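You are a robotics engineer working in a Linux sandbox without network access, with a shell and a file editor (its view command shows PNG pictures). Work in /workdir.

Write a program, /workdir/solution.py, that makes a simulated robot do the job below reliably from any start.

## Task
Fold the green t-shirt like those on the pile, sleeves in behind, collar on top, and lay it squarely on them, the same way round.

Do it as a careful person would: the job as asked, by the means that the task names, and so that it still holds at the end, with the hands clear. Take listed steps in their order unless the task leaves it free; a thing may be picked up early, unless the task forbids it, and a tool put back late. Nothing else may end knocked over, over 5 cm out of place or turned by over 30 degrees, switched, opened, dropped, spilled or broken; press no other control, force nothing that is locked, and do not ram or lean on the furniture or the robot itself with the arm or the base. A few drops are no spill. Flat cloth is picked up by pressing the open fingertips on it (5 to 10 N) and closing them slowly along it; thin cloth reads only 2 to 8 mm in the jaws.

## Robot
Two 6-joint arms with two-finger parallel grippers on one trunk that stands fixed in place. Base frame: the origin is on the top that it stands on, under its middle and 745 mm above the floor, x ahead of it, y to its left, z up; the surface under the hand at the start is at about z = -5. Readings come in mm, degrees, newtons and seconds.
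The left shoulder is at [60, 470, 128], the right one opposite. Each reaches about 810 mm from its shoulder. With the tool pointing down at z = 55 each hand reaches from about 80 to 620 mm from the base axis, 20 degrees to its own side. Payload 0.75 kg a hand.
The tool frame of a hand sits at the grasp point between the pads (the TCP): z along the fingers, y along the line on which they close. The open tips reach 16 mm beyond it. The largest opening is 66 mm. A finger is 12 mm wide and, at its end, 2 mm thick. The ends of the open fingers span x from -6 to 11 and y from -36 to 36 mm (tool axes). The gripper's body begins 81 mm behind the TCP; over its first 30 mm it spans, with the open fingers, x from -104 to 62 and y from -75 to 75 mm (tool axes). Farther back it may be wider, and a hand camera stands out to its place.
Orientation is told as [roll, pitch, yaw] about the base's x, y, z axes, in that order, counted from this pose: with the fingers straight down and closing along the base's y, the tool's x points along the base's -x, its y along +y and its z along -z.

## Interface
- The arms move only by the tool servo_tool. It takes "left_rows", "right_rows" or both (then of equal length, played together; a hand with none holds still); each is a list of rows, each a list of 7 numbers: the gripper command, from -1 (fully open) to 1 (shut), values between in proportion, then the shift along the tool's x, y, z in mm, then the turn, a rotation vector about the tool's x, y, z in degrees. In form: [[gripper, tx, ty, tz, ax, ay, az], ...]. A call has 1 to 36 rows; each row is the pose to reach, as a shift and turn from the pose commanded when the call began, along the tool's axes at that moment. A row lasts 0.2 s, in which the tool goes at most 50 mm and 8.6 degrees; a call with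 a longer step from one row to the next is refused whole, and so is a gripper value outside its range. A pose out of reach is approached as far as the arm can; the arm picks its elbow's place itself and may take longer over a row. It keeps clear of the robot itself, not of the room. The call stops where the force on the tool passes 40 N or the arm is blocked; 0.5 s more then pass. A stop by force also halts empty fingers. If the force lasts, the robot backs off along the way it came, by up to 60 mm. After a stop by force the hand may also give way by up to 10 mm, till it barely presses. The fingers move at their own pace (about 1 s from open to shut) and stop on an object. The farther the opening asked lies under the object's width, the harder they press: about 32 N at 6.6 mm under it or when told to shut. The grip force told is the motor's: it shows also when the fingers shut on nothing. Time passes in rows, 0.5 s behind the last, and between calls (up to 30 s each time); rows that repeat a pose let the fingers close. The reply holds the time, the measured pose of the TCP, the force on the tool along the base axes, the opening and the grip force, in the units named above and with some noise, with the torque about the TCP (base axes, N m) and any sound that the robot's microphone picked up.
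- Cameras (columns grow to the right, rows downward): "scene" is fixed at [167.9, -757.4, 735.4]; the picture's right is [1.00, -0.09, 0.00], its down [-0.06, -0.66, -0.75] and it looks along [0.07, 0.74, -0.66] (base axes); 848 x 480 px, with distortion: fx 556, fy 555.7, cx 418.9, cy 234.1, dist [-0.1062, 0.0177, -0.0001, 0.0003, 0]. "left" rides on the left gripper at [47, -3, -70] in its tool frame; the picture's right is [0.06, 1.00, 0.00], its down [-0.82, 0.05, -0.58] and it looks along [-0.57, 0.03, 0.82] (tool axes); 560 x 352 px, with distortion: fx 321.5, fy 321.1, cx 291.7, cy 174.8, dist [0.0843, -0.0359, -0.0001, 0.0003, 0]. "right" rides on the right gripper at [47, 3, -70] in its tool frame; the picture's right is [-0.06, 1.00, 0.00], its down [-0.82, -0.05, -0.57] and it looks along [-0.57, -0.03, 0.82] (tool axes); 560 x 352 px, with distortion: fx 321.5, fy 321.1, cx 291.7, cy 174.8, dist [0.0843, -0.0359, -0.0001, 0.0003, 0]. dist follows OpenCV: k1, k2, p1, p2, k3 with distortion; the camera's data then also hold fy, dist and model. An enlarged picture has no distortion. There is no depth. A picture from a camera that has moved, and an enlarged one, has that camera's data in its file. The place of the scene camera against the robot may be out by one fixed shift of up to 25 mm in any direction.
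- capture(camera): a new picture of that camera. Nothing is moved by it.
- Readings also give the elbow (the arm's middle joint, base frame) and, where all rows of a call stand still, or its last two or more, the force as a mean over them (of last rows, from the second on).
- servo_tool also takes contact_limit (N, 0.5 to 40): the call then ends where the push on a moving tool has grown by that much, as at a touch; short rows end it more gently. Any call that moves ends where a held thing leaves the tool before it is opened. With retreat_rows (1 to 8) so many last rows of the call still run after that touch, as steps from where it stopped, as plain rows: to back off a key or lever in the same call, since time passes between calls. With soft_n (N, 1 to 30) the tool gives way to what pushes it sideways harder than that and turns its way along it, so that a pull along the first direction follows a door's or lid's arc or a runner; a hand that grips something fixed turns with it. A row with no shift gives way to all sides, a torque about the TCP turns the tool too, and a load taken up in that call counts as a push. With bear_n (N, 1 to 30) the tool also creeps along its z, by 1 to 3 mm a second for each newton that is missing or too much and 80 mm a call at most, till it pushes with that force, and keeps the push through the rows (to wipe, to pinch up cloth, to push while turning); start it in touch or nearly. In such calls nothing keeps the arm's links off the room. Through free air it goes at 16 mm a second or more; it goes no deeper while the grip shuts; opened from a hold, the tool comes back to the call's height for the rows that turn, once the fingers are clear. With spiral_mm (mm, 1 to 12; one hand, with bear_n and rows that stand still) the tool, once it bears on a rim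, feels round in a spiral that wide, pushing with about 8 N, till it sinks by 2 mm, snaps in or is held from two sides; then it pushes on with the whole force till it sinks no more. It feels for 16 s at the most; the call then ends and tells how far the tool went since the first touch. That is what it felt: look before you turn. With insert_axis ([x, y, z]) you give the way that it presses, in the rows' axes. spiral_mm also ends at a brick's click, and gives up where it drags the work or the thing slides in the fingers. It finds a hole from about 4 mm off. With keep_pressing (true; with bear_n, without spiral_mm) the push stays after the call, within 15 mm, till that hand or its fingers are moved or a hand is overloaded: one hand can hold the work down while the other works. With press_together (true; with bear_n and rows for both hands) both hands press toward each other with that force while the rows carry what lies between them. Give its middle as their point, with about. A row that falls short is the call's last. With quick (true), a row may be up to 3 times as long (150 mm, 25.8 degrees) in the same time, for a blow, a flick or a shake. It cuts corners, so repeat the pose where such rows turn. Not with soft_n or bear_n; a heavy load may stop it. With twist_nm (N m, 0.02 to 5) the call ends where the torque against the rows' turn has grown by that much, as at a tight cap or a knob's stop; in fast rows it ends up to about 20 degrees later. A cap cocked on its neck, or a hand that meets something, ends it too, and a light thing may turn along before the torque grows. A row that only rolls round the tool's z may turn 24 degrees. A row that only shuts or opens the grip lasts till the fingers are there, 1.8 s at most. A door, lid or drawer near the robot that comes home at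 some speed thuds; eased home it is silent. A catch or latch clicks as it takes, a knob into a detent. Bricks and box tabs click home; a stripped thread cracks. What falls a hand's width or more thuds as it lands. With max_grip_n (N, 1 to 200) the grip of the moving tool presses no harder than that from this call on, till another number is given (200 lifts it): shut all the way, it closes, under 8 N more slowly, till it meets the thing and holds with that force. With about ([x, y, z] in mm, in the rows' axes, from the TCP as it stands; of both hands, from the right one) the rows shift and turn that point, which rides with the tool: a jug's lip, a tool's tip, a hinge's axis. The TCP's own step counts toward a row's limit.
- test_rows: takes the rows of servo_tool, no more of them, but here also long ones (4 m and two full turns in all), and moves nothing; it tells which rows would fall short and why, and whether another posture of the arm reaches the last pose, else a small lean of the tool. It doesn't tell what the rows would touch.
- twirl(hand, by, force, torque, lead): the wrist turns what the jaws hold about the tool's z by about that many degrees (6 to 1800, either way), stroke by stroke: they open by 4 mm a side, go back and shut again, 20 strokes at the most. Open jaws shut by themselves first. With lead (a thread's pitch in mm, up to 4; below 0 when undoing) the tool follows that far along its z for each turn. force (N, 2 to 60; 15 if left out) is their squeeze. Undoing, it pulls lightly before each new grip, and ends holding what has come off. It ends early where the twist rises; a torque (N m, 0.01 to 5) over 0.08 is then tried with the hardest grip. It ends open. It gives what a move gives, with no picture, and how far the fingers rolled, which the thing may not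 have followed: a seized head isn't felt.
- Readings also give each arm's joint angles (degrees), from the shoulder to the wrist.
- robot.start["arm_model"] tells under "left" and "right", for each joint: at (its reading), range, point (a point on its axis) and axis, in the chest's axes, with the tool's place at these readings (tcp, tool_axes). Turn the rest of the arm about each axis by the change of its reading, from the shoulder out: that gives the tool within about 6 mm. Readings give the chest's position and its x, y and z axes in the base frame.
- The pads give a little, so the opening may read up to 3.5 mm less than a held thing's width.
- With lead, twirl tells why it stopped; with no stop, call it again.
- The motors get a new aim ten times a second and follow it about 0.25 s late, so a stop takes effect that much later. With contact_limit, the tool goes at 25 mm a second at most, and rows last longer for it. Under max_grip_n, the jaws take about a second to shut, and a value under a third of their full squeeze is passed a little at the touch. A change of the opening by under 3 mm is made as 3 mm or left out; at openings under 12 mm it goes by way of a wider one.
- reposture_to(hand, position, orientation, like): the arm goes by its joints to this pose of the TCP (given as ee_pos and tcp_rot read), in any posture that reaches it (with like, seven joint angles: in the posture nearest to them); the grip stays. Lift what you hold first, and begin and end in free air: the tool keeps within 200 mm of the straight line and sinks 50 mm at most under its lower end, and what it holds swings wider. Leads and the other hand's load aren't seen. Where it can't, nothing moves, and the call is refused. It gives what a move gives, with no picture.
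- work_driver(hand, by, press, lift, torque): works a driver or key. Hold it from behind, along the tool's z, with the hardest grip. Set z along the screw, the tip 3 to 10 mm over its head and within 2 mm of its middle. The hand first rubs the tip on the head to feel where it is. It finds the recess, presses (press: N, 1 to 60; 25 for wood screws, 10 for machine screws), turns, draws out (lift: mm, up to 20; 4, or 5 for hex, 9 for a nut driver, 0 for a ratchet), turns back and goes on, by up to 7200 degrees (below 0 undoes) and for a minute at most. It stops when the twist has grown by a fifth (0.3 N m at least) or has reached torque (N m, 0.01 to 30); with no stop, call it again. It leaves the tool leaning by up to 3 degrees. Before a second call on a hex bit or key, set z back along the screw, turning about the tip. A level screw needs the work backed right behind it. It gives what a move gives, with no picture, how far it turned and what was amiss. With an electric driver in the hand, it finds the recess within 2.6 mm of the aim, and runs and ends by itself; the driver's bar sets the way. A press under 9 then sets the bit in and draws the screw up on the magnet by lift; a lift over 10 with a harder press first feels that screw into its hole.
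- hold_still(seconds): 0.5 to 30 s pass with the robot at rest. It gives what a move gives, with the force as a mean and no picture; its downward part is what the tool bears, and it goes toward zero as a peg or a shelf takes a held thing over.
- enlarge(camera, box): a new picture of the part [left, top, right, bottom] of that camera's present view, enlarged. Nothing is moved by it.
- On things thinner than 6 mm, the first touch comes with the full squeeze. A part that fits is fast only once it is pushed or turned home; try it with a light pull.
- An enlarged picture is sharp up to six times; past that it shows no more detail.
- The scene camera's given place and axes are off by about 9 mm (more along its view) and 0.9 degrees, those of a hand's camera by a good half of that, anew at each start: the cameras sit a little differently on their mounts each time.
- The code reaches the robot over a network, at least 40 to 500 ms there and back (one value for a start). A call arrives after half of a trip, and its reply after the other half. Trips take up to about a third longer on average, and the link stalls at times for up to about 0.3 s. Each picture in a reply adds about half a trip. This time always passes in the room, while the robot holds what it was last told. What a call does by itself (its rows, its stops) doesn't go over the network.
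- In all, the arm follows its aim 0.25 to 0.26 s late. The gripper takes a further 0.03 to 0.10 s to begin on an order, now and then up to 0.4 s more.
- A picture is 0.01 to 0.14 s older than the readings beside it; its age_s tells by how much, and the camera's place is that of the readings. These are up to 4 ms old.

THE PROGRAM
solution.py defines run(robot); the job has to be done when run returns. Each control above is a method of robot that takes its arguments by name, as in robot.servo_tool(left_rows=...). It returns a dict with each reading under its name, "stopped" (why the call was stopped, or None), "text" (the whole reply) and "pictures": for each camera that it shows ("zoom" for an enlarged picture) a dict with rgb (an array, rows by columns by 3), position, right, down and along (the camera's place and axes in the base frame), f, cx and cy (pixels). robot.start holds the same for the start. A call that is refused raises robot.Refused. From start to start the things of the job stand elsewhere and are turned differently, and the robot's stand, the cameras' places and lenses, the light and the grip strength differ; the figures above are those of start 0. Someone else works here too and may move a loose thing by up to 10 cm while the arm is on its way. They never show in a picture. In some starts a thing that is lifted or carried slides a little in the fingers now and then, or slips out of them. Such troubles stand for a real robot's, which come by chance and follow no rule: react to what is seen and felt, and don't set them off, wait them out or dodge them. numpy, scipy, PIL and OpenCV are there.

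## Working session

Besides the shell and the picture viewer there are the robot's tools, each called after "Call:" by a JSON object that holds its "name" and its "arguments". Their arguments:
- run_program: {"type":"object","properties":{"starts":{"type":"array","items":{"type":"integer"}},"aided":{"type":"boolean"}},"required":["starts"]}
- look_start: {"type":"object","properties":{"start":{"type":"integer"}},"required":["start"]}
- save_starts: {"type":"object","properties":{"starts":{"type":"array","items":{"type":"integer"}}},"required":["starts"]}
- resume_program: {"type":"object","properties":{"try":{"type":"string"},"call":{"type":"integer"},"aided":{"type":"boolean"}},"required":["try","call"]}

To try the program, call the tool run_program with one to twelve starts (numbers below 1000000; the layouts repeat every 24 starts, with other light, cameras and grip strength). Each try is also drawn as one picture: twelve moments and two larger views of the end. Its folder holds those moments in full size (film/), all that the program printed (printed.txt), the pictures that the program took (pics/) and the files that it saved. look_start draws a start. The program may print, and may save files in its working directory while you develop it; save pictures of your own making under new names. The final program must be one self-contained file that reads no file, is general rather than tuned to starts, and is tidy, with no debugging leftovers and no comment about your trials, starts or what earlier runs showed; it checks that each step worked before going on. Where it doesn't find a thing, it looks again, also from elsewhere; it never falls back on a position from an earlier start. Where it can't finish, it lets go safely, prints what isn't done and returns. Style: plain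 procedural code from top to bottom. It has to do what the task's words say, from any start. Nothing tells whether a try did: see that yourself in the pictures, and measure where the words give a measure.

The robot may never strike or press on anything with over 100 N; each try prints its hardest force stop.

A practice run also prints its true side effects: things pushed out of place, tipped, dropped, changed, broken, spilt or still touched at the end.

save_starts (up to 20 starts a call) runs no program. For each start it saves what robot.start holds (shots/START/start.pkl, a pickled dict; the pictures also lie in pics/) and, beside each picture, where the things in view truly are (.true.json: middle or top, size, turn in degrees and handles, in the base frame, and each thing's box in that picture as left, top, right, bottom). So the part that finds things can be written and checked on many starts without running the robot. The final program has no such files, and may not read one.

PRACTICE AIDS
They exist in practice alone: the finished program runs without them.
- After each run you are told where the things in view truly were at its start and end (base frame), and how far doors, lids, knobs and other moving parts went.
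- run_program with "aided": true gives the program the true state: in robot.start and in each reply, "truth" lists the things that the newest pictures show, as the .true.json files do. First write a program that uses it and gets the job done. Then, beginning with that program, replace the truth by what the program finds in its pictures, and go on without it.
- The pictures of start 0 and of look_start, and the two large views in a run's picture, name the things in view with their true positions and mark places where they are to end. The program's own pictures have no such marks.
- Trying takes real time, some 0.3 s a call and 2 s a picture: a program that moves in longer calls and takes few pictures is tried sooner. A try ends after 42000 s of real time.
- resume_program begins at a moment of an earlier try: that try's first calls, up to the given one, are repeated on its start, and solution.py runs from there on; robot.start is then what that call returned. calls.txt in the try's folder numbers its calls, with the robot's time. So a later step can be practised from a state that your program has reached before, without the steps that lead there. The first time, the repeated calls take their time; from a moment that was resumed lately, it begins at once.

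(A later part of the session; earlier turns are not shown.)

```bash
cd /workdir && wc -l src/*.py && cat src/j_main.py && cat dev/e11.py && cat dev/build.sh
```

```text
   85 src/a_head.py
  102 src/b_arm.py
  113 src/c_move.py
  198 src/d_cam.py
  167 src/e_survey.py
  232 src/f_carry.py
  309 src/g_shirt.py
  272 src/h_spread.py
  197 src/i_fold.py
   60 src/j_main.py
 1735 total
# ---------------------------------------------------------------- the job

def ways_on(shirt, last, names):
    """Named plans for the shirt as it lies, those first that bring it farthest. A plan may be missing."""
    folded = measure(shirt)
    if folded and folded["bottom"] < -235:
        yield "in half", fold_in_half(folded)
    elif folded and -100 < folded["bottom"] < -35:
        yield "onto the pile", lift_onto_pile(folded, 10 * names[-2:].count("onto the pile"))
        yield "aside", draw_aside(folded)
    flat, wanted = flatness(shirt), 0.915 if "stretch" in names[-3:] else 0.87
    log("FLAT", flat)  #DBG
    if flat > wanted:
        yield "sides in", fold_sides(shirt)
    if "trail" in last:
        yield from ways_to_stretch(shirt, last["trail"], 410 - 40 * names[-2:].count("trail"))
    if not folded:
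        yield from ways_to_flatten(shirt)
    if 0.87 < flat < wanted:
        yield "sides in", fold_sides(shirt)


def next_step(shirt, last, names):
    """The name and plan of the next step. What has just been done, or tried again and again, gives way to something else."""
    stuck = not {"shake", "trail", "sides in"} & set(names[-9:]) and len(names) > 8
    for name, plan in () if stuck else ways_on(shirt, last, names):
        worn_out = name == last.get("name") != "trail" or names[-3:] == [name] * 3
        if plan and not worn_out:
            return name, plan
    return "shake", next(filter(None, ways_to_shake_out(shirt, last)), None)


def fold_and_pile():
    near, last, names = survey(), {}, []
    while len(names) < 100:
        bare, shirt = pile_is_bare(), see_shirt(near)
        name, plan = next_step(shirt, last, names) if shirt else ("shake", not bare and off_the_pile())
        names.append(name if plan else "look")
        if names[-4:] == ["look"] * 4:
            raise Trouble("the shirt is not to be found within reach on the table")
        if plan and hook(name, plan): raise Trouble("cut off")  #DBG
        if plan and carry_out(plan):
            near, last = plan["middle"], dict(plan, name=name)
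            if name == "onto the pile":
                pictures = see_pile([(1.3, 1.4), (-1.3, 1.4), (-0.4, 0), (-1.3, -1.4), (1.3, -1.4), (0.4, 0)])
                save_state("shirt", shirt=dict(pictures=pictures, middle=world["pile"][0])); log_fit()  #DBG
                if misfit_on_pile(pictures) <= 1:
                    return
    raise Trouble("the shirt has not come to lie neatly folded on the pile")


def run(robot):
    wake_up(robot)
    try:
        fold_and_pile()
        print("The shirt is folded and lies on the pile.")
    except (Trouble, robot.Refused) as trouble:
        log("Trouble", trouble)  #DBG
        print(f"Not done: {trouble}.")
        let_go(HANDS)
T0=time.time(); LIMIT=190
def hook(name,plan):
    t=(time.time()-T0)/60; DBG["plan"]=plan
    if t>LIMIT+20 or t>LIMIT and name not in ("sides in","in half","onto the pile","aside") or t>LIMIT-30 and DBG.get("name")=="onto the pile" and name=="shake": return True
    DBG["name"]=name; log("STEP",name.replace(" the pile","").replace(" ","")+(str(len(plan["grasps"])) if name=="stretch" else ""),True); log("twist",plan["twist"],"score",plan.get("score"),"min",round(t))
run=guarded(run)
#!/bin/bash
# usage: build.sh [experiment file] ; with 'final' strips debugging
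cd /workdir
if [ "$1" = final ]; then cat src/*.py | grep -v '#DBG' > solution.py
else cat src/a_*.py dev/dbg.py $(ls src/*.py | grep -v src/a_) $1 > solution.py; fi
cat src/a_*.py dev/dbg.py $(ls src/*.py | grep -v src/a_) > dev/sol.py
python3 -m py_compile solution.py; date
```

```bash
cd /workdir && cat src/i_fold.py
```

```text
# ---------------------------------------------------------------- folding
# The ways of the hands (ahead, height) in the two folds.

SIDES_WAYS = np.array([[(-25, 326), (-132, 213), (-175, 157), (-91, 95), (-30, 40), (0, 16)],
                       [(-48, 326), (-151, 211), (-181, 158), (-94, 96), (-31, 41), (0, 16)]])
HALF_WAY = [(0, 40), (-170, 168), (-160, 168), (-80, 168), (-5, 110), (65, 28), (110, 20)]
HALF_PACES = (30, 55, 20, 45, 55, 55, 40)


def extent(shirt, origin, angle, y=0.0, band=8.0):
    """From where to where the shirt reaches along a line that runs at y beside an axis."""
    local = seen_from(GRID[shirt["mask"]], origin, angle)
    along = local[np.abs(local[:, 1] - y) <= band, 0]
    return np.array([along.min(), along.max()]) if len(along) else np.zeros(2)


def sides_at(shirt, origin, angle, x):
    """From where to where the shirt reaches across an axis."""
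    return extent(shirt, origin, angle + 90, -x)


def collar_offset(shirt, origin, angle):
    """How far the collar lies beside an axis. Not a number if its two points do not stand out as they should."""
    outline = seen_from(shirt["outline"], origin, angle)
    right, left = (outline[np.argmax(outline[:, 0] - (outline[:, 1] - y) ** 2 / 250)] for y in (-COLLAR[1], COLLAR[1]))
    log("COLLAR", right, left)  #DBG
    return (right + left)[1] / 2 if np.abs(left - right - (0, 99)).max() < 17 else np.nan


def box(rear, front, half_width):
    return np.array([(front, half_width), (rear, half_width), (rear, -half_width), (front, -half_width)])


def ideal(origin, angle, bottom, width=200):
    """The measures of a shirt whose sides are folded in just as they should be."""
    return {"origin": origin, "angle": angle, "bottom": bottom, "top": COLLAR[0] - EGGS[0], "sides": lambda x: np.array([-0.5, 0.5]) * width}


def moved_by(plan, origin, angle):
    """Where a plan for two hands takes a place and a bearing on the cloth."""
    poses = np.mean(list(plan["poses"].values()), axis=0)
    turn = poses[-1, 3] - poses[0, 3]
    return placed(origin - poses[0, :2], poses[-1, :2], turn), angle + turn


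def fold_sides(shirt):
    """A plan to fold both sides behind a shirt that lies flat and face up.

    The hands lift it by the line of one fold, so that this side falls behind. They lay down the other sleeve and
    side, then go back over them with the front.
    """
    origin, angle = shirt["eggs"]
    hem = sides_at(shirt, origin, angle, -200)
    free = at(shirt["room"], placed(joined([-200], hem[:, None]), origin, angle)) > 8
    hem = np.where(free, hem, (-150, 150))
    middles = hem.mean() * (1 if np.ptp(hem) > 295 else 0.4), collar_offset(shirt, origin, angle)

    def later(put):
        return sum(ease_for_both(put((-15, y)), put((-145, y)), [90]) for y in (-60, 60)) / 4

    def flaw(plan):
        strip = moved_by(plan, origin, angle)
        half = plan["twist"] < 45 and fold_in_half(ideal(*strip, -EGGS[0], 175))
        onto = half and lift_onto_pile(ideal(*moved_by(half, *strip), COLLAR[0] - EGGS[0] - TOP_LENGTH))
        return sum(max(step["twist"] - 25, 0) + step["off"] / 4 for step in (plan, half, onto)) if onto else np.inf

    plans = []
    for side in (1, -1):
        ys = middles + side * SIDE_FOLD[:, 1]
        bottom, top = (extent(shirt, origin, angle, y, 4)[end] for end, y in enumerate(ys))
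        log("CHORD", side, bottom, top, hem)  #DBG
        if bottom < -240 and 122 < top < 170 and (side * hem).max() > 125:
            grasps = [grasp_at(placed(point, origin, angle), angle + 90) for point in zip((bottom + 16, top - 16), ys)]
            plans.append(hang_by_two(grasps, top - bottom - 27, box(-175, 20, 220), SIDES_WAYS, later, [side], 35, flaw))
    return best_of(plans)


def measure(shirt):
    """The middle line of a shirt whose sides are folded in, with its ends and its width. None if it is not neat."""
    if not shirt["eggs"] or shirt["area"] > 95000:
        return None
    origin, angle = shirt["eggs"]
    bottom, top = extent(shirt, origin, angle, 0, 70)
    places = np.linspace(max(bottom + 25, -190), 115, 12)
    edges = np.array([sides_at(shirt, origin, angle, x) for x in places])
    slope, offset = np.polyfit(places, edges.mean(axis=1), 1)
    widths = np.ptp(edges, axis=1)
    log("MEASURE", round(bottom), round(top), "offset", np.array([offset, offset + 150 * slope]), widths.round())  #DBG
    origin, angle = placed((0, offset), origin, angle), angle + np.degrees(slope)
    centred = abs(offset) < 19 and abs(collar_offset(shirt, origin, angle)) < 19
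    if top > 150 and centred and np.abs(widths - (170 if bottom < -150 else 185)).max() < 27:
        return {"origin": origin, "angle": angle, "bottom": bottom, "top": top, "sides": lambda x: sides_at(shirt, origin, angle, x)}
    return None


def fold_in_half(strip):
    """A plan to lift the strip by the line of its last fold, draw the hem under it and lay it back on top."""
    origin, angle, x = strip["origin"], strip["angle"], strip["top"] - TOP_LENGTH
    ys = strip["sides"](x) + (24, -24)
    grasps = [grasp_at(placed((x, y), origin, angle), angle, 15, 44, 2, placed((0, -30 * np.sign(y)), 0, angle), choices=8)
              for y in ys]
    stops = [stops_on(HALF_WAY, grasp["place"], angle + 180) for grasp in grasps]
    plans = [plan_carry(dict(zip(hands, grasps)), dict(zip(hands, stops)), HALF_PACES) for hands in (HANDS, HANDS[::-1])]
    plan = min(filter(None, plans), key=lambda plan: plan["twist"] + plan["off"] / 2 - 30 * arms_apart(plan["carry"], 25), default=None)
    return plan and dict(plan, middle=placed((x + 100 - HALF_WAY[-1][0], 0), origin, angle))


# ---------------------------------------------------------------- onto the pile

HOLD = 76.0  # from an end of the folded shirt to where the hands take its sides
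LAYING = np.array([(-1, 1.1), (-0.99, 0.87), (-0.51, 0.58), (-0.14, 0.22), (0, 0)])  # (ahead, height) in shares of what hangs
FAR_HAND_RISE = np.outer((5, 5, 4, 2, 0), (0, 1))  # the hand that reaches across holds its side lower than it seems


def move_packet(packet, hold, middle, way, level=0, short=0, drop=0):
    """A plan to take the folded shirt by its sides and to lay it down, the hanging end first, with its collar some way.

    The hands hold it so far from the collar or, below zero, from the fold. They may stop short of where that end belongs.
    """
    origin, angle, x = packet["origin"], packet["angle"], packet["top" if hold > 0 else "bottom"] - hold
    edges, hanging = packet["sides"](x), packet["top"] - packet["bottom"] - abs(hold)
    grasps = [scoop_at(placed((x, y), origin, angle), angle + inward, min(45, np.ptp(edges) / 2 - 40))
              for y, inward in zip(edges, (90, -90))]
    places = np.array([grasp["place"] for grasp in grasps])
    ends = placed(seen_from(places, origin, angle) - ((packet["bottom"] + packet["top"]) / 2 - 2, 0), middle, way)
    hands = HANDS[::-1] if np.diff(places[:, 1] + 2 * ends[:, 1]) > 0 else HANDS
    laying = np.maximum(LAYING * (hanging - short, hanging), (-np.inf, drop)) + (0, level + 18)
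    turn, pull, (back, top), shares = wrap(way - angle), 180 * (hold < 0), laying[0], np.array([0.25, 0.5, 0.75, 1])
    straight = np.linspace(places.mean(axis=0), ends.mean(axis=0) + (back + 15) * heading(way + pull), 5)[1:]
    for detour in (0, 70, 140):
        swung = placed((places - places.mean(axis=0))[:, None], straight + np.outer(4 * shares * (1 - shares), (detour, 0)), shares * turn)
        stops = {hand: stops_on([(0, 45), (-25, 135), (-35, top)], places[i], angle + pull)
                 + [(*point, top, share * turn) for point, share in zip(swung[i], shares)]
                 + stops_on(laying + FAR_HAND_RISE * (SIDE[hand] * middle[1] < 0), ends[i], way + pull, turn)
                 for i, hand in enumerate(hands)}
        plan = passes_mast(stops, 100) and plan_carry(dict(zip(hands, grasps)), stops, (30, 45, 45, 60, 60, 60, 60, 40, 20, 35, 35, 35), 8)
        if plan:
            return dict(plan, middle=middle, way=way, hold=hold)
    return None


def lift_onto_pile(packet, more=0):
    """A plan to lay the folded shirt on the pile, held so much more from its end than usual."""
    middle, way = world["pile"]
    aside = 8 * heading(way + 90) * np.sign(middle @ heading(way + 90))
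    options = [(HOLD, 0, 0), (HOLD, 1, 12), (HOLD + 14, 1, 6), (-HOLD, 0, 0), (-HOLD - 18, 1, 6)]
    plans = (move_packet(packet, hold + np.sign(hold) * more, middle + shift * aside, way, PILE_HEIGHT, short) for hold, shift, short in options)
    return next(filter(None, plans), None)


def draw_aside(packet):
    """A plan to draw the folded shirt by its fold, along an arc, to where the hands get it onto the pile."""
    origin, angle, bottom, pivot = packet["origin"], packet["angle"], packet["bottom"], packet["top"] - 62
    grasp = grasp_at(placed((bottom + 10, 0), origin, angle), angle, 15, 56, 2)
    rim, room = rim_of(box(bottom, packet["top"], 92), 45), depth_in(free_top())
    least_room = min(at(room, placed(rim, origin, angle)).min(), 5) - 5
    arcs = itertools.product(range(-120, 121, 15), (0, 30, 60, 110, 200))
    for turn, run in sorted(arcs, key=lambda arc: 2 * abs(arc[0]) + arc[1])[1:]:
        turns = np.linspace(0, turn, 9)
        pivots = placed((pivot, 0), origin, angle) - np.cumsum(run / 9 * heading(angle + turns), axis=0)
        origins = placed((-pivot, 0), pivots, angle + turns)
        if at(room, placed(rim[:, None], origins, angle + turns)).min() < least_room:
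            continue
        stops = joined(placed((bottom + 26, 0), origins, angle + turns), [20], turns[:, None]).tolist()
        plans = filter(None, (plan_carry({hand: grasp}, {hand: stops}, [45] * 9) for hand in HANDS))
        plan = min(plans, key=lambda plan: plan["twist"] + plan["off"], default=None)
        if plan and lift_onto_pile(ideal(origins[-1], angle + turn, bottom)):
            return dict(plan, middle=placed((50, 0), origins[-1], angle + turn))
    return None


def misfit_on_pile(pictures):
    """The worst of the shirt's faults on the pile, as a share of what is allowed."""
    local = np.mgrid[-170:170:CELL, -150:150:CELL].transpose(1, 2, 0)
    shirt = len(pictures) > 2 and shirt_in(pictures, pile_cells(100), PILE_HEIGHT + 32)[0]
    if not (shirt and shirt["eggs"]):
        return np.inf
    heights = relief(pictures, placed(local, *world["pile"]))
    cloth, thick = (ndimage.binary_fill_holes(largest_part(without_specks(heights > level, 5))) for level in (0, PILE_HEIGHT + 9))
    beyond = (np.abs(local) - PILE_SIZE / 2).max(axis=-1)
    rear, right = local[thick].min(axis=0, initial=0) + PILE_SIZE / 2
    left = PILE_SIZE[1] / 2 - local[thick, 1].max(initial=0)
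    faults = {"sticks out": (beyond - 6 * (heights < 33))[cloth].max(initial=0) / 13,
              "falls short": max(rear, left, right, left + right) / 20,
              "not square": (~thick)[(beyond < -20) & (local[..., 0] < 50)].mean() / 0.05,
              "lumpy": (heights[cloth] > PILE_HEIGHT + 58).sum() / 300,
              "askew": abs(wrap(shirt["eggs"][1] - world["pile"][1])) / 10,
              "off the middle": np.abs(seen_from(placed([(0, 0), (140, 0)], *shirt["eggs"]), *world["pile"])[:, 1]).max() / 19}
    log("CHECK", {name: round(float(fault), 2) for name, fault in faults.items()}, np.array([rear, left, right]))  #DBG
    return max(faults.values())


def off_the_pile():
    """A plan to lift the shirt off the pile again."""
    return hang_by_one(grasp_at(placed(DICE.uniform((20, -40), (70, 40)), *world["pile"]), world["pile"][1] + 180, 90, height=8))
```

```bash
cd /workdir && cat src/a_head.py src/b_arm.py src/c_move.py
```

```text
"""Spread out the crumpled green t-shirt, fold it like those on the pile and lay it on them.

Lengths are in mm and angles in degrees. Places are in the base frame.
"""
import itertools

import cv2
import numpy as np
from scipy import ndimage
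from scipy.optimize import least_squares
from scipy.spatial import cKDTree
from scipy.spatial.transform import Rotation

HANDS = ("left", "right")
SIDE = {"left": 1.0, "right": -1.0}
OTHER = {"left": "right", "right": "left"}
DICE = np.random.default_rng(1)


class Trouble(Exception):
    """A step could not be done."""


# ---------------------------------------------------------------- geometry
# These functions, and those of the arm model, also take whole arrays of angles, points or postures.

def heading(angle):
    radians = np.radians(angle).T
    return np.array([np.cos(radians), np.sin(radians)]).T


def bearing(v):
    return np.degrees(np.arctan2(v[..., 1], v[..., 0]))


def wrap(angle):
    return (angle + 180) % 360 - 180


def rot_z(angle):
    c, s = heading(angle).T
    return np.array([[c, s, 0 * c], [-s, c, 0 * c], [0 * c, 0 * c, 1 + 0 * c]]).T


def rot_y(angle):
    return np.roll(rot_z(angle), (-1, -1), axis=(-1, -2))


def rot_by(vector):
    return Rotation.from_rotvec(np.reshape(vector, (-1, 3)), degrees=True).as_matrix().reshape(*np.shape(vector), 3)


def inverse(matrix):
    return matrix.swapaxes(-1, -2)


def turn_of(matrix):
    return Rotation.from_matrix(matrix).as_rotvec(degrees=True)


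def norm(v):
    return np.sqrt(np.einsum("...i,...i", v, v))


def unit(v):
    return v / np.maximum(norm(v), 1e-9)[..., None]


def placed(points, origin, angle):
    """Points of a flat shape that is turned by an angle and put at a place."""
    points = np.asarray(points, float)
    return origin + points[..., :1] * heading(angle) + points[..., 1:] * heading(angle + 90)


def seen_from(points, origin, angle):
    """The reverse of placed."""
    return placed(np.subtract(points, origin), 0, -angle)


def joined(*parts):
    """Arrays side by side along their last axis, each repeated as needed along the others."""
    shape = np.broadcast_shapes(*(np.shape(part)[:-1] for part in parts))
    return np.concatenate([np.broadcast_to(part, shape + np.shape(part)[-1:]) for part in parts], axis=-1)


# ---------------------------------------------------------------- arm model

SHOULDER = {hand: np.array([60.0, 470.0 * SIDE[hand], 128.0]) for hand in HANDS}
UPPER_ARM, ELBOW_BEND, FOREARM, TOOL_LENGTH = 305.94, 11.31, 300.0, 199.7
JOINT_RANGE = np.array([[-168, 168], [-98, 66], [24, 168], [-165, 165], [12, 119], [-166, 166]], float)
DOWN = np.diag([-1.0, 1.0, -1.0])
TUCKED = np.array([0.0, -45.0, 120.0, 0.0, 95.0, 0.0])
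OPEN, SHUT = 66.0, 0.0
# Balls (x, y, z, radius) that cover the hand, in tool axes, and the robot's mast.
HAND_BALLS = np.array([[0, 0, -150, 34], [-88, 0, -122, 36], [41, 0, -95, 24], [0, 52, -92, 32], [0, -52, -92, 32],
                       [0, 36, -50, 29], [0, -36, -50, 29], [2, 33, 0, 12], [2, -33, 0, 12]], float)
MAST_BALLS = np.array([[0, 0, 32, 54], [-170, 0, 630, 35], [-110, 0, 675, 75]]
                      + [[4 - 164 * t, 0, 90 + 490 * t, 23] for t in np.linspace(0, 1, 24)])
# What is calibrated for each arm, and how far off each figure is likely to be.
JOINTS, LENS_TURN, LENS_SHIFT, FOOT_TURN, FOOT_SHIFT, FOCUS = (
    slice(0, 6), slice(6, 9), slice(9, 12), slice(12, 15), slice(15, 18), 18)
SPREAD = np.array([1, .2, .4, 2.5, 2, 2.2, .3, .3, .3, 5, 5, 5, .2, .2, .01, 2, 2, 2, .004])

arm = {hand: {"fix": np.zeros(len(SPREAD)), "opening": OPEN, "touch": 3.5, "gains": np.ones(3)} for hand in HANDS}
world = {"table": -5.0, "obstacles": {}}
link = {}


def reading(hand, name):
    return np.array(link["reply"][f"{hand}_{name}"], float)


def read_joints(hand):
    mirror = -SIDE[hand]
    return np.delete(reading(hand, "joint angles"), 2) * [mirror, 1, 1, mirror, 1, mirror]


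def true_joints(hand):
    return read_joints(hand) + arm[hand]["fix"][JOINTS]


def chain(q):
    """Elbow, wrist, TCP and tool axes of an ideal arm, from its shoulder."""
    swing = rot_z(q[..., 0])
    elbow = (swing @ rot_y(q[..., 1] + ELBOW_BEND))[..., 2] * UPPER_ARM
    forearm = swing @ rot_y(q[..., 1] + q[..., 2])
    wrist = elbow + forearm[..., 2] * FOREARM
    axes = forearm @ rot_z(q[..., 3]) @ rot_y(q[..., 4]) @ rot_z(q[..., 5])
    return elbow, wrist, wrist + axes[..., 2] * TOOL_LENGTH, axes


def tool_pose(hand, q, fix=None):
    fix = arm[hand]["fix"] if fix is None else fix
    foot = rot_by(fix[FOOT_TURN])
    tcp, axes = chain(q)[2:]
    return SHOULDER[hand] + fix[FOOT_SHIFT] + tcp @ foot.T, foot @ axes


def solve(hand, tcp, axes):
    """The joint angles that put the tool at a pose; not a number where it is out of reach."""
    fix = arm[hand]["fix"]
    foot = rot_by(fix[FOOT_TURN])
    wrist = (tcp - axes[..., 2] * TOOL_LENGTH - SHOULDER[hand] - fix[FOOT_SHIFT]) @ foot
    cos = np.clip((norm(wrist) ** 2 - UPPER_ARM ** 2 - FOREARM ** 2) / (2 * UPPER_ARM * FOREARM), -1, 1)
    swing, bend = bearing(wrist), np.degrees(np.arccos(cos))
    lift = np.degrees(np.arccos(wrist[..., 2] / norm(wrist))) - bearing(FOREARM * heading(bend) + (UPPER_ARM, 0))
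    rest = inverse(foot @ rot_z(swing) @ rot_y(lift + bend)) @ axes
    q = np.stack([swing, lift - ELBOW_BEND, bend + ELBOW_BEND, bearing(rest[..., 2]),
                  np.degrees(np.arccos(rest[..., 2, 2].clip(-1, 1))), -bearing(-rest[..., 2, :])], axis=-1)
    return np.where(np.all(q == q.clip(*JOINT_RANGE.T), axis=-1, keepdims=True), q, np.nan)


def arm_balls(hand, q):
    """Balls that cover an arm: two for its foot, six for the upper arm, seven for the forearm, then the hand."""
    *points, axes = chain(q)
    elbow, wrist, tcp = (point[..., None, :] for point in points)
    t = np.linspace(0, 1, 7)[:, None]
    middles = np.concatenate([0 * tcp + [[0, 0, -100], [-148, 0, -85]], elbow * t[:-1], elbow + (wrist - elbow) * t,
                              tcp + HAND_BALLS[:, :3] @ inverse(axes)], axis=-2)
    radii = np.r_[117, 76, 55, 35, 35, 35, 35, 45, 55, 45, 32, 32, 38, 38, 36, HAND_BALLS[:, 3]]
    return joined(middles + SHOULDER[hand], radii[:, None])


def gap(a, b):
    """The least distance between two sets of balls."""
    squares = (norm(a[..., :3]) ** 2)[..., None] + (norm(b[..., :3]) ** 2)[..., None, :] - 2 * a[..., :3] @ inverse(b[..., :3])
    return ((np.sqrt(squares + 1e-6) - b[..., None, :, 3]).min(axis=-1) - a[..., 3]).min(axis=-1)


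def clearance(hand, q, other=None):
    """The least distance from the arm to the mast, its own foot, the room and the other arm."""
    least, reached = np.full(q.shape[:-1], -np.inf), np.isfinite(q[..., 0])
    balls = arm_balls(hand, q[reached])
    moving = balls[:, 4:]
    height, radii = moving[..., 2] - world["table"], moving[..., 3]
    misread = SHOULDER[hand][1] * np.radians(arm[hand]["fix"][0]) / 2
    mast = MAST_BALLS + (misread, 0, 0, abs(misread))  # also where it seems to be by the arm's readings
    gaps = [gap(moving, mast), gap(balls[:, 14:], balls[:, :6]), (height - radii)[:, :-4].min(axis=1)]
    if other is not None:
        gaps.append(gap(moving, arm_balls(OTHER[hand], other)))
    for distance, top in world["obstacles"].values():
        room = np.hypot(at(distance, moving), np.maximum(height - top, 0)) - radii
        gaps.append((room if top > 60 else room[:, :-4]).min(axis=1))
    least[reached] = np.min(gaps, axis=0)
    return least


# ---------------------------------------------------------------- moving

STICTION = np.array([0.25, 0.25, 0.45, 0.2, 0.1, 0.25])  # by how much each joint stops short of its aim


def sag(q):
    """By how much the joints give under the arm's weight."""
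    elbow, wrist, tcp = (point[:2] @ heading(q[0]) / 500 for point in chain(q)[:3])
    return np.array([0, 0.7 * tcp, 0.8 * (tcp - elbow), 0, 0.6 * (tcp - wrist), 0])


def settle_aim(hand):
    """Give the arm an absolute aim where it stands, from which later rows count."""
    q = true_joints(hand)
    tcp, axes = chain(read_joints(hand) - sag(q))[2:]
    try:
        link["reply"] = link["robot"].reposture_to(
            hand=hand, position=(tcp + SHOULDER[hand]).tolist(), like=reading(hand, "joint angles").tolist(),
            orientation=Rotation.from_matrix(axes @ DOWN).as_euler("xyz", degrees=True).tolist())
    except link["robot"].Refused:
        log("sync refused")  #DBG
        return
    arm[hand].update(aim=(tcp, axes), q=q, lead=np.zeros(6), unsure=False)
    log_reply("sync", [hand])  #DBG


def rows_for(hand, path):
    """The rows for a path, with the aim and the joints' lead that they end with."""
    (origin, frame), last, lead = (arm[hand][key] for key in ("aim", "q", "lead"))
    rows, turn = [], np.zeros(3)
    for q, opening in path:
        lead, last = np.clip(lead + (q - last) / 2, -STICTION, STICTION), q
        tcp, axes = chain(q - arm[hand]["fix"][JOINTS] - sag(q) + lead)[2:]
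        short = turn_of(frame.T @ axes)
        turn = min((short, short - 360 * unit(short)), key=lambda choice: norm(choice - turn))
        rows.append(np.r_[1 - 2 * opening / OPEN, frame.T @ (tcp - origin), turn].tolist())
    return rows, (tcp, axes), lead


def drive(paths):
    """Play rows of (joint angles, opening) for one or both hands. True if all of them were reached."""
    count = max(len(path) for path in paths.values())
    paths = {hand: path + [path[-1]] * (count - len(path)) for hand, path in paths.items()}
    first = 0
    while first < count:
        turns = np.max([norm(np.array(rows_for(hand, path[first:first + 36])[0])[:, 4:]) for hand, path in paths.items()], axis=0)
        last = first + next((i for i, turn in enumerate(turns) if turn > 175), len(turns))
        plans = {hand: rows_for(hand, path[first:last]) for hand, path in paths.items()}
        try:
            reply = link["reply"] = link["robot"].servo_tool(**{f"{hand}_rows": plans[hand][0] for hand in paths}, quick=True)
            reached = not reply["stopped"] and "out of reach" not in reply["text"]
        except link["robot"].Refused:
            log("REFUSED")  #DBG
            reached = False
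        for hand, (_, aim, lead) in plans.items():
            q, opening = paths[hand][last - 1]
            arm[hand].update(aim=aim, q=q, lead=lead, opening=opening)
            if not reached:
                arm[hand].update(aim=chain(read_joints(hand))[2:], q=true_joints(hand), unsure=True)
        log_reply("drive", list(paths))  #DBG
        if not reached:
            return False
        first = last
    return True


def joint_steps(begin, end, pace=1.0):
    """Postures from one to another, so close together that each makes a row."""
    for count in itertools.count(max(1, int(np.abs(end - begin).max() / (10 * pace)))):
        steps = np.linspace(begin, end, count + 1)
        tcp, axes = chain(steps)[2:]
        if norm(np.diff(tcp, axis=0)).max() < 42 * pace and norm(turn_of(inverse(axes[:-1]) @ axes[1:])).max() < 7.5 * pace:
            return list(steps[1:])


def route(hand, goal):
    """Postures by which the empty hand gets to a goal without touching anything, or None."""
    begin, other = arm[hand]["q"], arm[OTHER[hand]]["q"]
    margin = min(20, clearance(hand, begin, other) - 2, clearance(hand, goal, other) - 2)
    lowest = min(world["table"] + 120, *(tool_pose(hand, q)[0][2] - 5 for q in (begin, goal)))

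    def drawn_in(q, share, scatter):
        q = np.r_[q[0], (q + (TUCKED - q) * share)[1:5], q[5]] + scatter * DICE.normal(size=6)
        return q.clip(*(JOINT_RANGE + (4, -4)).T) if scatter else q

    plain = [(0, 0), (.3, 0), (0, .3), (.3, .3), (.6, 0), (0, .6), (.6, .6), (1, .3), (.3, 1), (1, 1)]
    detours = [(*shares, 0) for shares in plain] + list(DICE.uniform(0, [0.7, 0.7, 30], (200, 3)))
    for leave, arrive, scatter in detours if clearance(hand, goal, other) > 4 else ():
        stops = [begin, drawn_in(begin, leave, scatter), drawn_in(goal, arrive, scatter), goal]
        legs = [(a, b) for a, b in zip(stops, stops[1:]) if norm(a - b) > 0]
        way = np.vstack([goal] + [np.linspace(a, b, 2 + int(np.abs(b - a).max() / 3)) for a, b in legs])
        if clearance(hand, way, other).min() > margin and tool_pose(hand, way)[0][:, 2].min() > lowest:
            return [q for a, b in legs for q in joint_steps(a, b, pace=2.0) + [b]] + [goal]
    return None


def go_to(hand, goal, opening=OPEN, rest=0, make_room=True):
    """Move an empty hand through free air and let it rest for some rows. True if it got there."""
    if arm[hand]["unsure"]:
        settle_aim(hand)
    way = route(hand, goal)
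    if way is None and make_room and arm[OTHER[hand]]["opening"] > SHUT and tuck(OTHER[hand]):
        way = route(hand, goal)
    return way is not None and drive({hand: [(q, opening) for q in way + [goal] * rest]})


def tuck(hand):
    """Draw an arm in over its own foot, out of the other's way and view."""
    q = arm[hand]["q"]
    goal = np.r_[np.clip(q[0], -110, 110), TUCKED[1:5], q[5]]
    return norm(goal - q) < 5 or go_to(hand, goal, make_room=False)
```

```bash
cd /workdir && cat src/d_cam.py src/e_survey.py
```

```text
# ---------------------------------------------------------------- cameras

CELL, EXTENT = 2.0, 900.0
AXIS = np.arange(-EXTENT, EXTENT, CELL, dtype=np.float32)
GRID = np.stack(np.meshgrid(AXIS, AXIS, indexing="ij"), axis=-1)


def at(grid, points):
    """The values of a map of the table at some places."""
    index = np.clip(np.rint((np.asarray(points)[..., :2] + EXTENT) / CELL).astype(int), 0, len(AXIS) - 1)
    return grid[index[..., 0], index[..., 1]]


def distance_to(mask):
    return np.minimum(cv2.distanceTransform((~mask).astype(np.uint8), cv2.DIST_L2, 5), EXTENT) * CELL


def depth_in(mask):
    """How far each cell lies inside a mask; below zero outside it."""
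    return distance_to(~mask) - distance_to(mask)


def without_specks(mask, radius):
    return distance_to(distance_to(~mask) > radius) <= radius


def largest_part(mask):
    labels, count = ndimage.label(mask)
    return labels == np.bincount(labels.ravel())[1:].argmax() + 1 if count else mask


def above(points, height=0.0):
    """Places on the map, raised to a height over the table."""
    return joined(points[..., :2], np.add(world["table"], height)[..., None])


def camera_axes(picture):
    return np.c_[picture["right"], picture["down"], picture["along"]]


def camera_pose(picture, fix=None):
    """Where the hand's camera truly was for a picture."""
    hand, q = picture["hand"], picture["joints"]
    fix = arm[hand]["fix"] if fix is None else fix
    read_tcp, read_axes = chain(q)[2:]
    tcp, axes = tool_pose(hand, q + fix[JOINTS], fix)
    change = axes @ read_axes.T
    place = tcp + change @ (picture["position"] - SHOULDER[hand] - read_tcp) + axes @ fix[LENS_SHIFT]
    return place, change @ camera_axes(picture) @ rot_by(fix[LENS_TURN])


def project(picture, points, fix=None):
    """Pixels (column, row) at which points show; far outside the picture for those out of view."""
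    fix = arm[picture["hand"]]["fix"] if fix is None else fix
    place, axes = camera_pose(picture, fix)
    local = (points - place) @ axes
    flat = local[..., :2] / np.maximum(local[..., 2:], 1.0)
    r2 = np.minimum((flat ** 2).sum(axis=-1, keepdims=True), 1.5)
    flat = flat * (1 + picture["dist"][0] * r2 + picture["dist"][1] * r2 ** 2) * (1 + fix[FOCUS])
    return flat * [picture["f"], picture["fy"]] + [picture["cx"], picture["cy"]]


def back_project(picture, pixels, height):
    """Where the rays through some pixels meet a level over the table."""
    lens = np.array([[picture["f"], 0, picture["cx"]], [0, picture["fy"], picture["cy"]], [0, 0, 1]])
    flat = cv2.undistortPoints(np.asarray(pixels, float)[None], lens, np.asarray(picture["dist"]))[:, 0]
    place, axes = camera_pose(picture)
    rays = np.c_[flat, np.ones(len(flat))] @ axes.T
    return place + rays * (world["table"] + height - place[2]) / rays[:, 2:]


def sample(image, pixels):
    return cv2.remap(image, pixels.astype(np.float32), None, cv2.INTER_LINEAR)


def tinted(rgb, gains):
    return np.clip(rgb * gains, 0, 255).astype(np.uint8)


def balance_white(hand, pictures):
    """Take the colour cast out of a hand's pictures, these and all later ones. The table is their lightest part."""
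    pixels = np.vstack([picture["rgb"][::4, ::4].reshape(-1, 3) for picture in pictures])
    pixels = pixels[pixels.max(axis=1) < 254]
    white = np.median(pixels[pixels[:, 2] >= np.percentile(pixels[:, 2], 85)], axis=0)
    arm[hand]["gains"] = arm[hand]["gains"] * white.mean() / white
    for picture in pictures:
        picture["rgb"] = tinted(picture["rgb"], white.mean() / white)


def take_picture(hand):
    picture = dict(link["robot"].capture(camera=hand)["pictures"][hand], hand=hand, joints=read_joints(hand))
    picture["rgb"] = tinted(picture["rgb"], arm[hand]["gains"])
    picture["robot"] = np.vstack([MAST_BALLS, arm_balls(hand, true_joints(hand))[2:11],
                                  arm_balls(OTHER[hand], true_joints(OTHER[hand]))[2:]])
    log_picture(picture)  #DBG
    return picture


def find_fingers(pictures):
    """The pixels that a hand's open fingers cover: those that stay dark in its pictures."""
    light = np.percentile([picture["rgb"].mean(axis=-1) for picture in pictures], 75, axis=0)
    dark = ndimage.binary_opening(light < 0.55 * np.percentile(light, 85), iterations=2)
    labels, mask = ndimage.label(dark)[0], np.zeros(dark.shape, np.uint8)
    rows, columns = dark.shape
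    for column in (3, columns - 4):
        finger = labels == np.bincount(labels[:, column], minlength=2)[1:].argmax() + 1
        outline = np.vstack([np.argwhere(finger)[:, ::-1], [column, rows]])
        cv2.fillPoly(mask, [cv2.convexHull(outline.astype(np.int32))], 1)
    return cv2.dilate(mask, np.ones((15, 15)))


def in_view(picture):
    """The pixels of a picture that no part of the robot covers."""
    if "free" not in picture:
        covered = arm[picture["hand"]]["fingers"].copy()
        place, axes = camera_pose(picture)
        for ball in picture["robot"]:
            ray = unit(ball[:3] - place)
            if ray @ axes[:, 2] > 0.4:
                across = unit(np.cross(ray, axes[:, 1]))
                rim = np.array([ball[:3] + ball[3] * rot_by(ray * angle) @ across for angle in range(0, 360, 30)])
                cv2.fillPoly(covered, [project(picture, rim).astype(np.int32)], 1)
        picture["free"] = 1 - covered
    return picture["free"]


def on_map(picture, image, points):
    """An image that belongs to a picture as it shows at some points, and which of them are in view."""
    pixels = project(picture, points)
    return sample(image, pixels), sample(in_view(picture) * 255, pixels) == 255


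def viewing_posture(hand, eye, target, roll):
    """A clear posture in which the camera looks at a target from a place, or from as near it as it gets."""
    offset, mount = arm[hand]["mount"]
    home = SHOULDER[hand] + np.r_[unit((target - SHOULDER[hand])[:2]) * 300, 250]
    for share in np.linspace(0, 0.8, 9):
        place = eye + (home - eye) * share
        along = unit(target - place)
        right = unit(np.cross(rot_z(np.arange(0, 360, 15))[..., 0], along))
        axes = joined(right[..., None], np.cross(along, right)[..., None], along[:, None]) @ mount.T
        q = solve(hand, place - axes @ offset, axes)
        q = q[(q[:, 4] > 25) & (np.abs(q[:, 3]) < 100) & (clearance(hand, q) > 30)]
        if len(q):
            return q[np.abs(q[:, 5] - roll).argmin()]
    return None


def look_from(hand, eye, target, roll):
    """A list with the picture from that place, or an empty one if the hand cannot get there."""
    q = viewing_posture(hand, eye, target, roll)
    return [take_picture(hand)] if q is not None and go_to(hand, q, rest=4) else []


def greenness(rgb):
    soft = cv2.GaussianBlur(rgb.astype(np.float32), (0, 0), 0.8) + 8
    return np.log(soft[..., 1] / np.maximum(soft[..., 0], soft[..., 2]))


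def find_eggs(picture):
    """For each print in a picture, the pixels of its three eggs: orange, white and blue."""
    rgb = picture["rgb"]
    green = greenness(rgb)
    if (green > 0.12).sum() < 300:
        return []
    red = cv2.GaussianBlur(rgb[..., 0].astype(np.float32), (0, 0), 0.8)
    cloth = np.percentile(red[green > 0.12], 40)
    for contrast in (1.6, 1.4, 1.9):
        light = (red > cloth * contrast + 8).astype(np.uint8)
        _, labels, stats, middles = cv2.connectedComponentsWithStats(light)
        outside = cv2.dilate(light, np.ones((3, 3))) == 0
        ovals = []
        for i in np.flatnonzero((stats[:, 4] > 60) & (stats[:, 4] < 9000)):
            blob = labels == i
            ring = (cv2.dilate(blob.astype(np.uint8), np.ones((7, 7))) > 0) & outside
            ellipse = 4 * np.pi * np.sqrt(abs(np.linalg.det(np.cov(np.argwhere(blob).T))))
            cut = blob[[0, -1]].any() or blob[:, [0, -1]].any()
            if not cut and ring.any() and (green[ring] > 0.05).mean() > 0.93 and stats[i, 4] > 0.975 * ellipse:
                colour = rgb[blob].mean(axis=0)
                ovals.append((colour[2] / colour[0], stats[i, 4], *middles[i]))
        prints = []
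        for trio in map(np.array, itertools.combinations(sorted(ovals), 3)):
            tints, areas, eggs = trio[:, 0], trio[:, 1], trio[:, 2:]
            span = norm(eggs[0] - eggs[2])
            if (areas.min() > 0.5 * areas.max() and tints[2] > 1.15 * tints[0]
                    and norm(eggs[0] + eggs[2] - 2 * eggs[1]) < 0.25 * span and 1.4 < span / np.sqrt(np.median(areas)) < 3.6):
                prints.append(eggs)
        if prints:
            return prints
    return []


def prints_near(pictures, place, within):
    """Pairs of a picture and the eggs of a print that it shows near a place."""
    return [(picture, eggs) for picture in pictures for eggs in find_eggs(picture)
            if norm(back_project(picture, eggs, 45)[1, :2] - place[:2]) < within]


# ---------------------------------------------------------------- survey and calibration

EGG_HEIGHT = 35.5  # of the print on the pile, over the table
EGGS_BELOW_MIDDLE = 63.0
PILE_SIZE = np.array([229.0, 189.0])
PILE_HEIGHT = 38.0


def wake_up(robot):
    link.update(robot=robot, reply=robot.start)
    world["obstacles"].update(walls=(distance_to(np.abs(GRID[..., 0]) > 460), 2000), things=(np.zeros(GRID.shape[:2]), 150))
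    for hand in HANDS:
        picture = robot.start["pictures"][hand]
        tcp, axes = tool_pose(hand, read_joints(hand))
        arm[hand]["mount"] = axes.T @ (picture["position"] - tcp), axes.T @ camera_axes(picture)
        arm[hand].update(aim=chain(read_joints(hand))[2:], q=read_joints(hand), lead=np.zeros(6), unsure=True)
    for hand in HANDS:
        tuck(hand)


def look_around(shift):
    """Pictures of the table all round the robot's middle. A shift gives other views."""
    pictures = []
    for hand in HANDS:
        for swing in range(-20, 161, 30):
            out = heading(-SIDE[hand] * (swing - shift))
            foot = SHOULDER[hand][:2]
            reach = 330 if 60 < swing < 120 else 470
            pictures += look_from(hand, above(foot + 260 * out, 540 - 7 * shift), above(foot + reach * out), 160)
        tuck(hand)
        own = [picture for picture in pictures if picture["hand"] == hand]
        if len(own) < 3:
            raise Trouble(f"the {hand} hand cannot look around")
        balance_white(hand, own)
        arm[hand]["fingers"] = find_fingers(own)
    return pictures


def calibrate(near):
    """Find the errors of both arms and their cameras from many views of the pile's print. Gives its eggs, or None."""
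    views = []
    for hand in HANDS:
        toward, wanted = bearing(SHOULDER[hand] - near), len(views) + 10
        for k in range(60):
            swing, slant, distance, roll = (k * np.array([0.618, 0.414, 0.732, 0.11])) % 1
            eye = near + (260 + 220 * distance + 4 * k) * (rot_z(toward + 150 * swing - 75) @ rot_y(12 + 33 * slant))[:, 2]
            q = viewing_posture(hand, eye, near, 160 - 320 * roll)
            if q is not None:
                sight = np.c_[np.linspace(tool_pose(hand, q)[0], near, 20), np.full(20, 25)]
                if gap(sight, MAST_BALLS) > 0 and go_to(hand, q, rest=5):
                    views += prints_near([take_picture(hand)], near, 150)
            if len(views) >= wanted:
                break
        tuck(hand)
    return fit_arms(views) if len(views) > 5 else None


def fit_arms(views):
    size = len(SPREAD)

    def misfit(x):
        fix = dict(zip(HANDS, x[:2 * size].reshape(2, size) * SPREAD))
        errors = [project(picture, x[2 * size:].reshape(3, 3), fix[picture["hand"]]) - eggs for picture, eggs in views]
        errors = np.ravel(errors) / 0.25
        return np.r_[errors / (1 + (errors / 3) ** 2) ** 0.25, x[:2 * size]]

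    eggs = np.median([back_project(picture, eggs, EGG_HEIGHT) for picture, eggs in views], axis=0)
    fit = least_squares(misfit, np.r_[np.zeros(2 * size), eggs.ravel()], max_nfev=60)
    errors = np.abs(fit.fun[:-2 * size]).reshape(len(views), -1).mean(axis=1)
    log("calib", [p["hand"][0] for p, _ in views], errors, fit.x, fit.nfev)  #DBG
    if np.median(errors) > 2.5:
        return None
    for hand, fix in zip(HANDS, fit.x[:2 * size].reshape(2, size) * SPREAD):
        arm[hand]["q"] = arm[hand]["q"] + (fix - arm[hand]["fix"])[JOINTS]
        arm[hand]["fix"] = fix
    eggs = fit.x[2 * size:].reshape(3, 3)
    world["table"] = eggs[:, 2].mean() - EGG_HEIGHT
    return eggs


def set_pile(eggs):
    """Note where the pile lies, from the eggs of its print. Its angle is the way that the collar points."""
    angle = bearing(eggs[2] - eggs[0]) + 90
    world["pile"] = eggs[:, :2].mean(axis=0) + EGGS_BELOW_MIDDLE * heading(angle), angle
    world["obstacles"]["pile"] = distance_to(pile_cells(0)), PILE_HEIGHT + 10


def over_pile(points, margin=0):
    return np.all(np.abs(seen_from(points, *world["pile"])) < PILE_SIZE / 2 + margin, axis=-1)


def pile_cells(margin):
    return over_pile(GRID, margin)


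def free_top():
    return world["top"] & ~pile_cells(8)


def long_edges(cells, brown, plain, slope):
    """The table's free edge, where the floor begins, and the edge opposite: outward direction and distances."""
    change = np.dstack(np.gradient(ndimage.gaussian_filter(brown.astype(float) - plain, 1.5)))
    border = ndimage.binary_dilation(brown, iterations=3) & ndimage.binary_dilation(plain, iterations=3)
    lines = []
    for out in map(heading, np.arange(0, 360, 0.5)):
        votes = np.bincount(np.maximum(cells[border] @ out / 4, 0).astype(int), change[border] @ out)[1:]
        lines += [(votes.max(), 4.0 * votes.argmax() + 4, out)] if len(votes) else []
    _, front, out = max(lines, key=lambda line: line[0])
    usable = ~ndimage.binary_dilation(brown, iterations=8) & np.isfinite(slope[..., 0])
    lines = []
    for back in map(heading, bearing(-out) + np.arange(-2, 2.1, 0.5)):
        band = (cells[usable] @ back / 4).astype(int)
        bands = np.arange(25, band.max())
        steps = np.array(ndimage.median(-slope[usable] @ back, band, bands))
        steps *= np.minimum(np.bincount(np.maximum(band, 0))[bands] / 100, 1) ** 2
        first = np.argmax(steps > min(0.035, 0.6 * steps.max()))
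        lines.append((steps[first:first + 5].max(), 4.0 * (bands[first] + steps[first:first + 5].argmax()), back))
    return [(front, out), max(lines, key=lambda line: line[0])[1:]]


def map_table(pictures):
    """Note where the table is bare, and where walls and other things stand."""
    cells = GRID[::2, ::2]
    colours, slopes = [], []
    for hand in HANDS:
        own = [picture for picture in pictures if picture["hand"] == hand]
        views = [on_map(picture, np.log(cv2.GaussianBlur(picture["rgb"].astype(np.float32), (0, 0), 2) + 5),
                        above(cells)) for picture in own]
        nearby = np.vstack([colour[shown & (norm(cells) < 330)] for colour, shown in views])
        white = np.median(nearby[nearby.sum(axis=1) > np.percentile(nearby.sum(axis=1), 70)], axis=0)
        for colour, shown in views:
            colours.append(np.ma.array(colour - white, mask=np.dstack([~shown] * 3)))
            slope = np.dstack(np.gradient(cv2.GaussianBlur(colour.mean(axis=-1), (0, 0), 1.5)))
            slopes.append(np.ma.array(slope, mask=np.dstack([~ndimage.binary_erosion(shown, iterations=4)] * 2)))
    red, green, blue = np.ma.median(np.ma.stack(colours), axis=0).filled(np.nan).transpose(2, 0, 1)
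    brown, leafy = red - blue > 0.13, green - red > 0.12
    bare = ~brown & ~leafy & (green > -0.95)
    top, walls = np.ones(GRID.shape[:2], bool), np.zeros(GRID.shape[:2], bool)
    edges = long_edges(cells, brown, bare, np.ma.stack(slopes).mean(axis=0).filled(np.nan))
    log("edges", edges, edges[0][0] + edges[1][0]); DBG["e"] = cells, brown, np.ma.stack(slopes).mean(axis=0).filled(np.nan), edges  #DBG
    for distance, out in edges:
        top &= GRID @ out < distance - 4
        if brown[(np.abs(cells @ out - distance - 70) < 50) & np.isfinite(red)].mean() < 0.6:
            walls |= GRID @ out > distance
    bare, cloth, shown = (np.kron(mask, np.ones((2, 2), bool)) for mask in (bare, leafy & (red < -0.7), np.isfinite(red)))
    feet = (norm(GRID) < 58) | ((np.abs(GRID[..., 0]) < 166) & (np.abs(np.abs(GRID[..., 1]) - 470) < 108))
    shirt = ndimage.binary_fill_holes(largest_part(cloth & top & (norm(GRID) < 650) & ~pile_cells(20)))
    known = distance_to(shirt | feet | pile_cells(10)) < 30
    things = without_specks(top & shown & ~bare & ~known, 12)
    world["top"] = top & (shown | known) & ~feet & (distance_to(things) > 4)
    world["obstacles"].update(walls=(distance_to(walls), 2000), things=(np.maximum(distance_to(things) - 22, 0), 150))
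    return shirt


def survey():
    """Find the pile, calibrate the arms on it and map the table. Gives a place at which to look for the shirt."""
    for shift in (0, 10, 20):
        pictures = look_around(shift)
        seen = [back_project(picture, eggs, EGG_HEIGHT)[1] for picture in pictures for eggs in find_eggs(picture)]
        eggs = calibrate(min(seen, key=lambda place: norm(seen - place).sum())) if seen else None
        if eggs is not None:
            set_pile(eggs)
            heap = map_table(pictures)
            return GRID[heap if heap.any() else world["top"]].mean(axis=0)
    raise Trouble("the pile of folded shirts is not to be seen")
```

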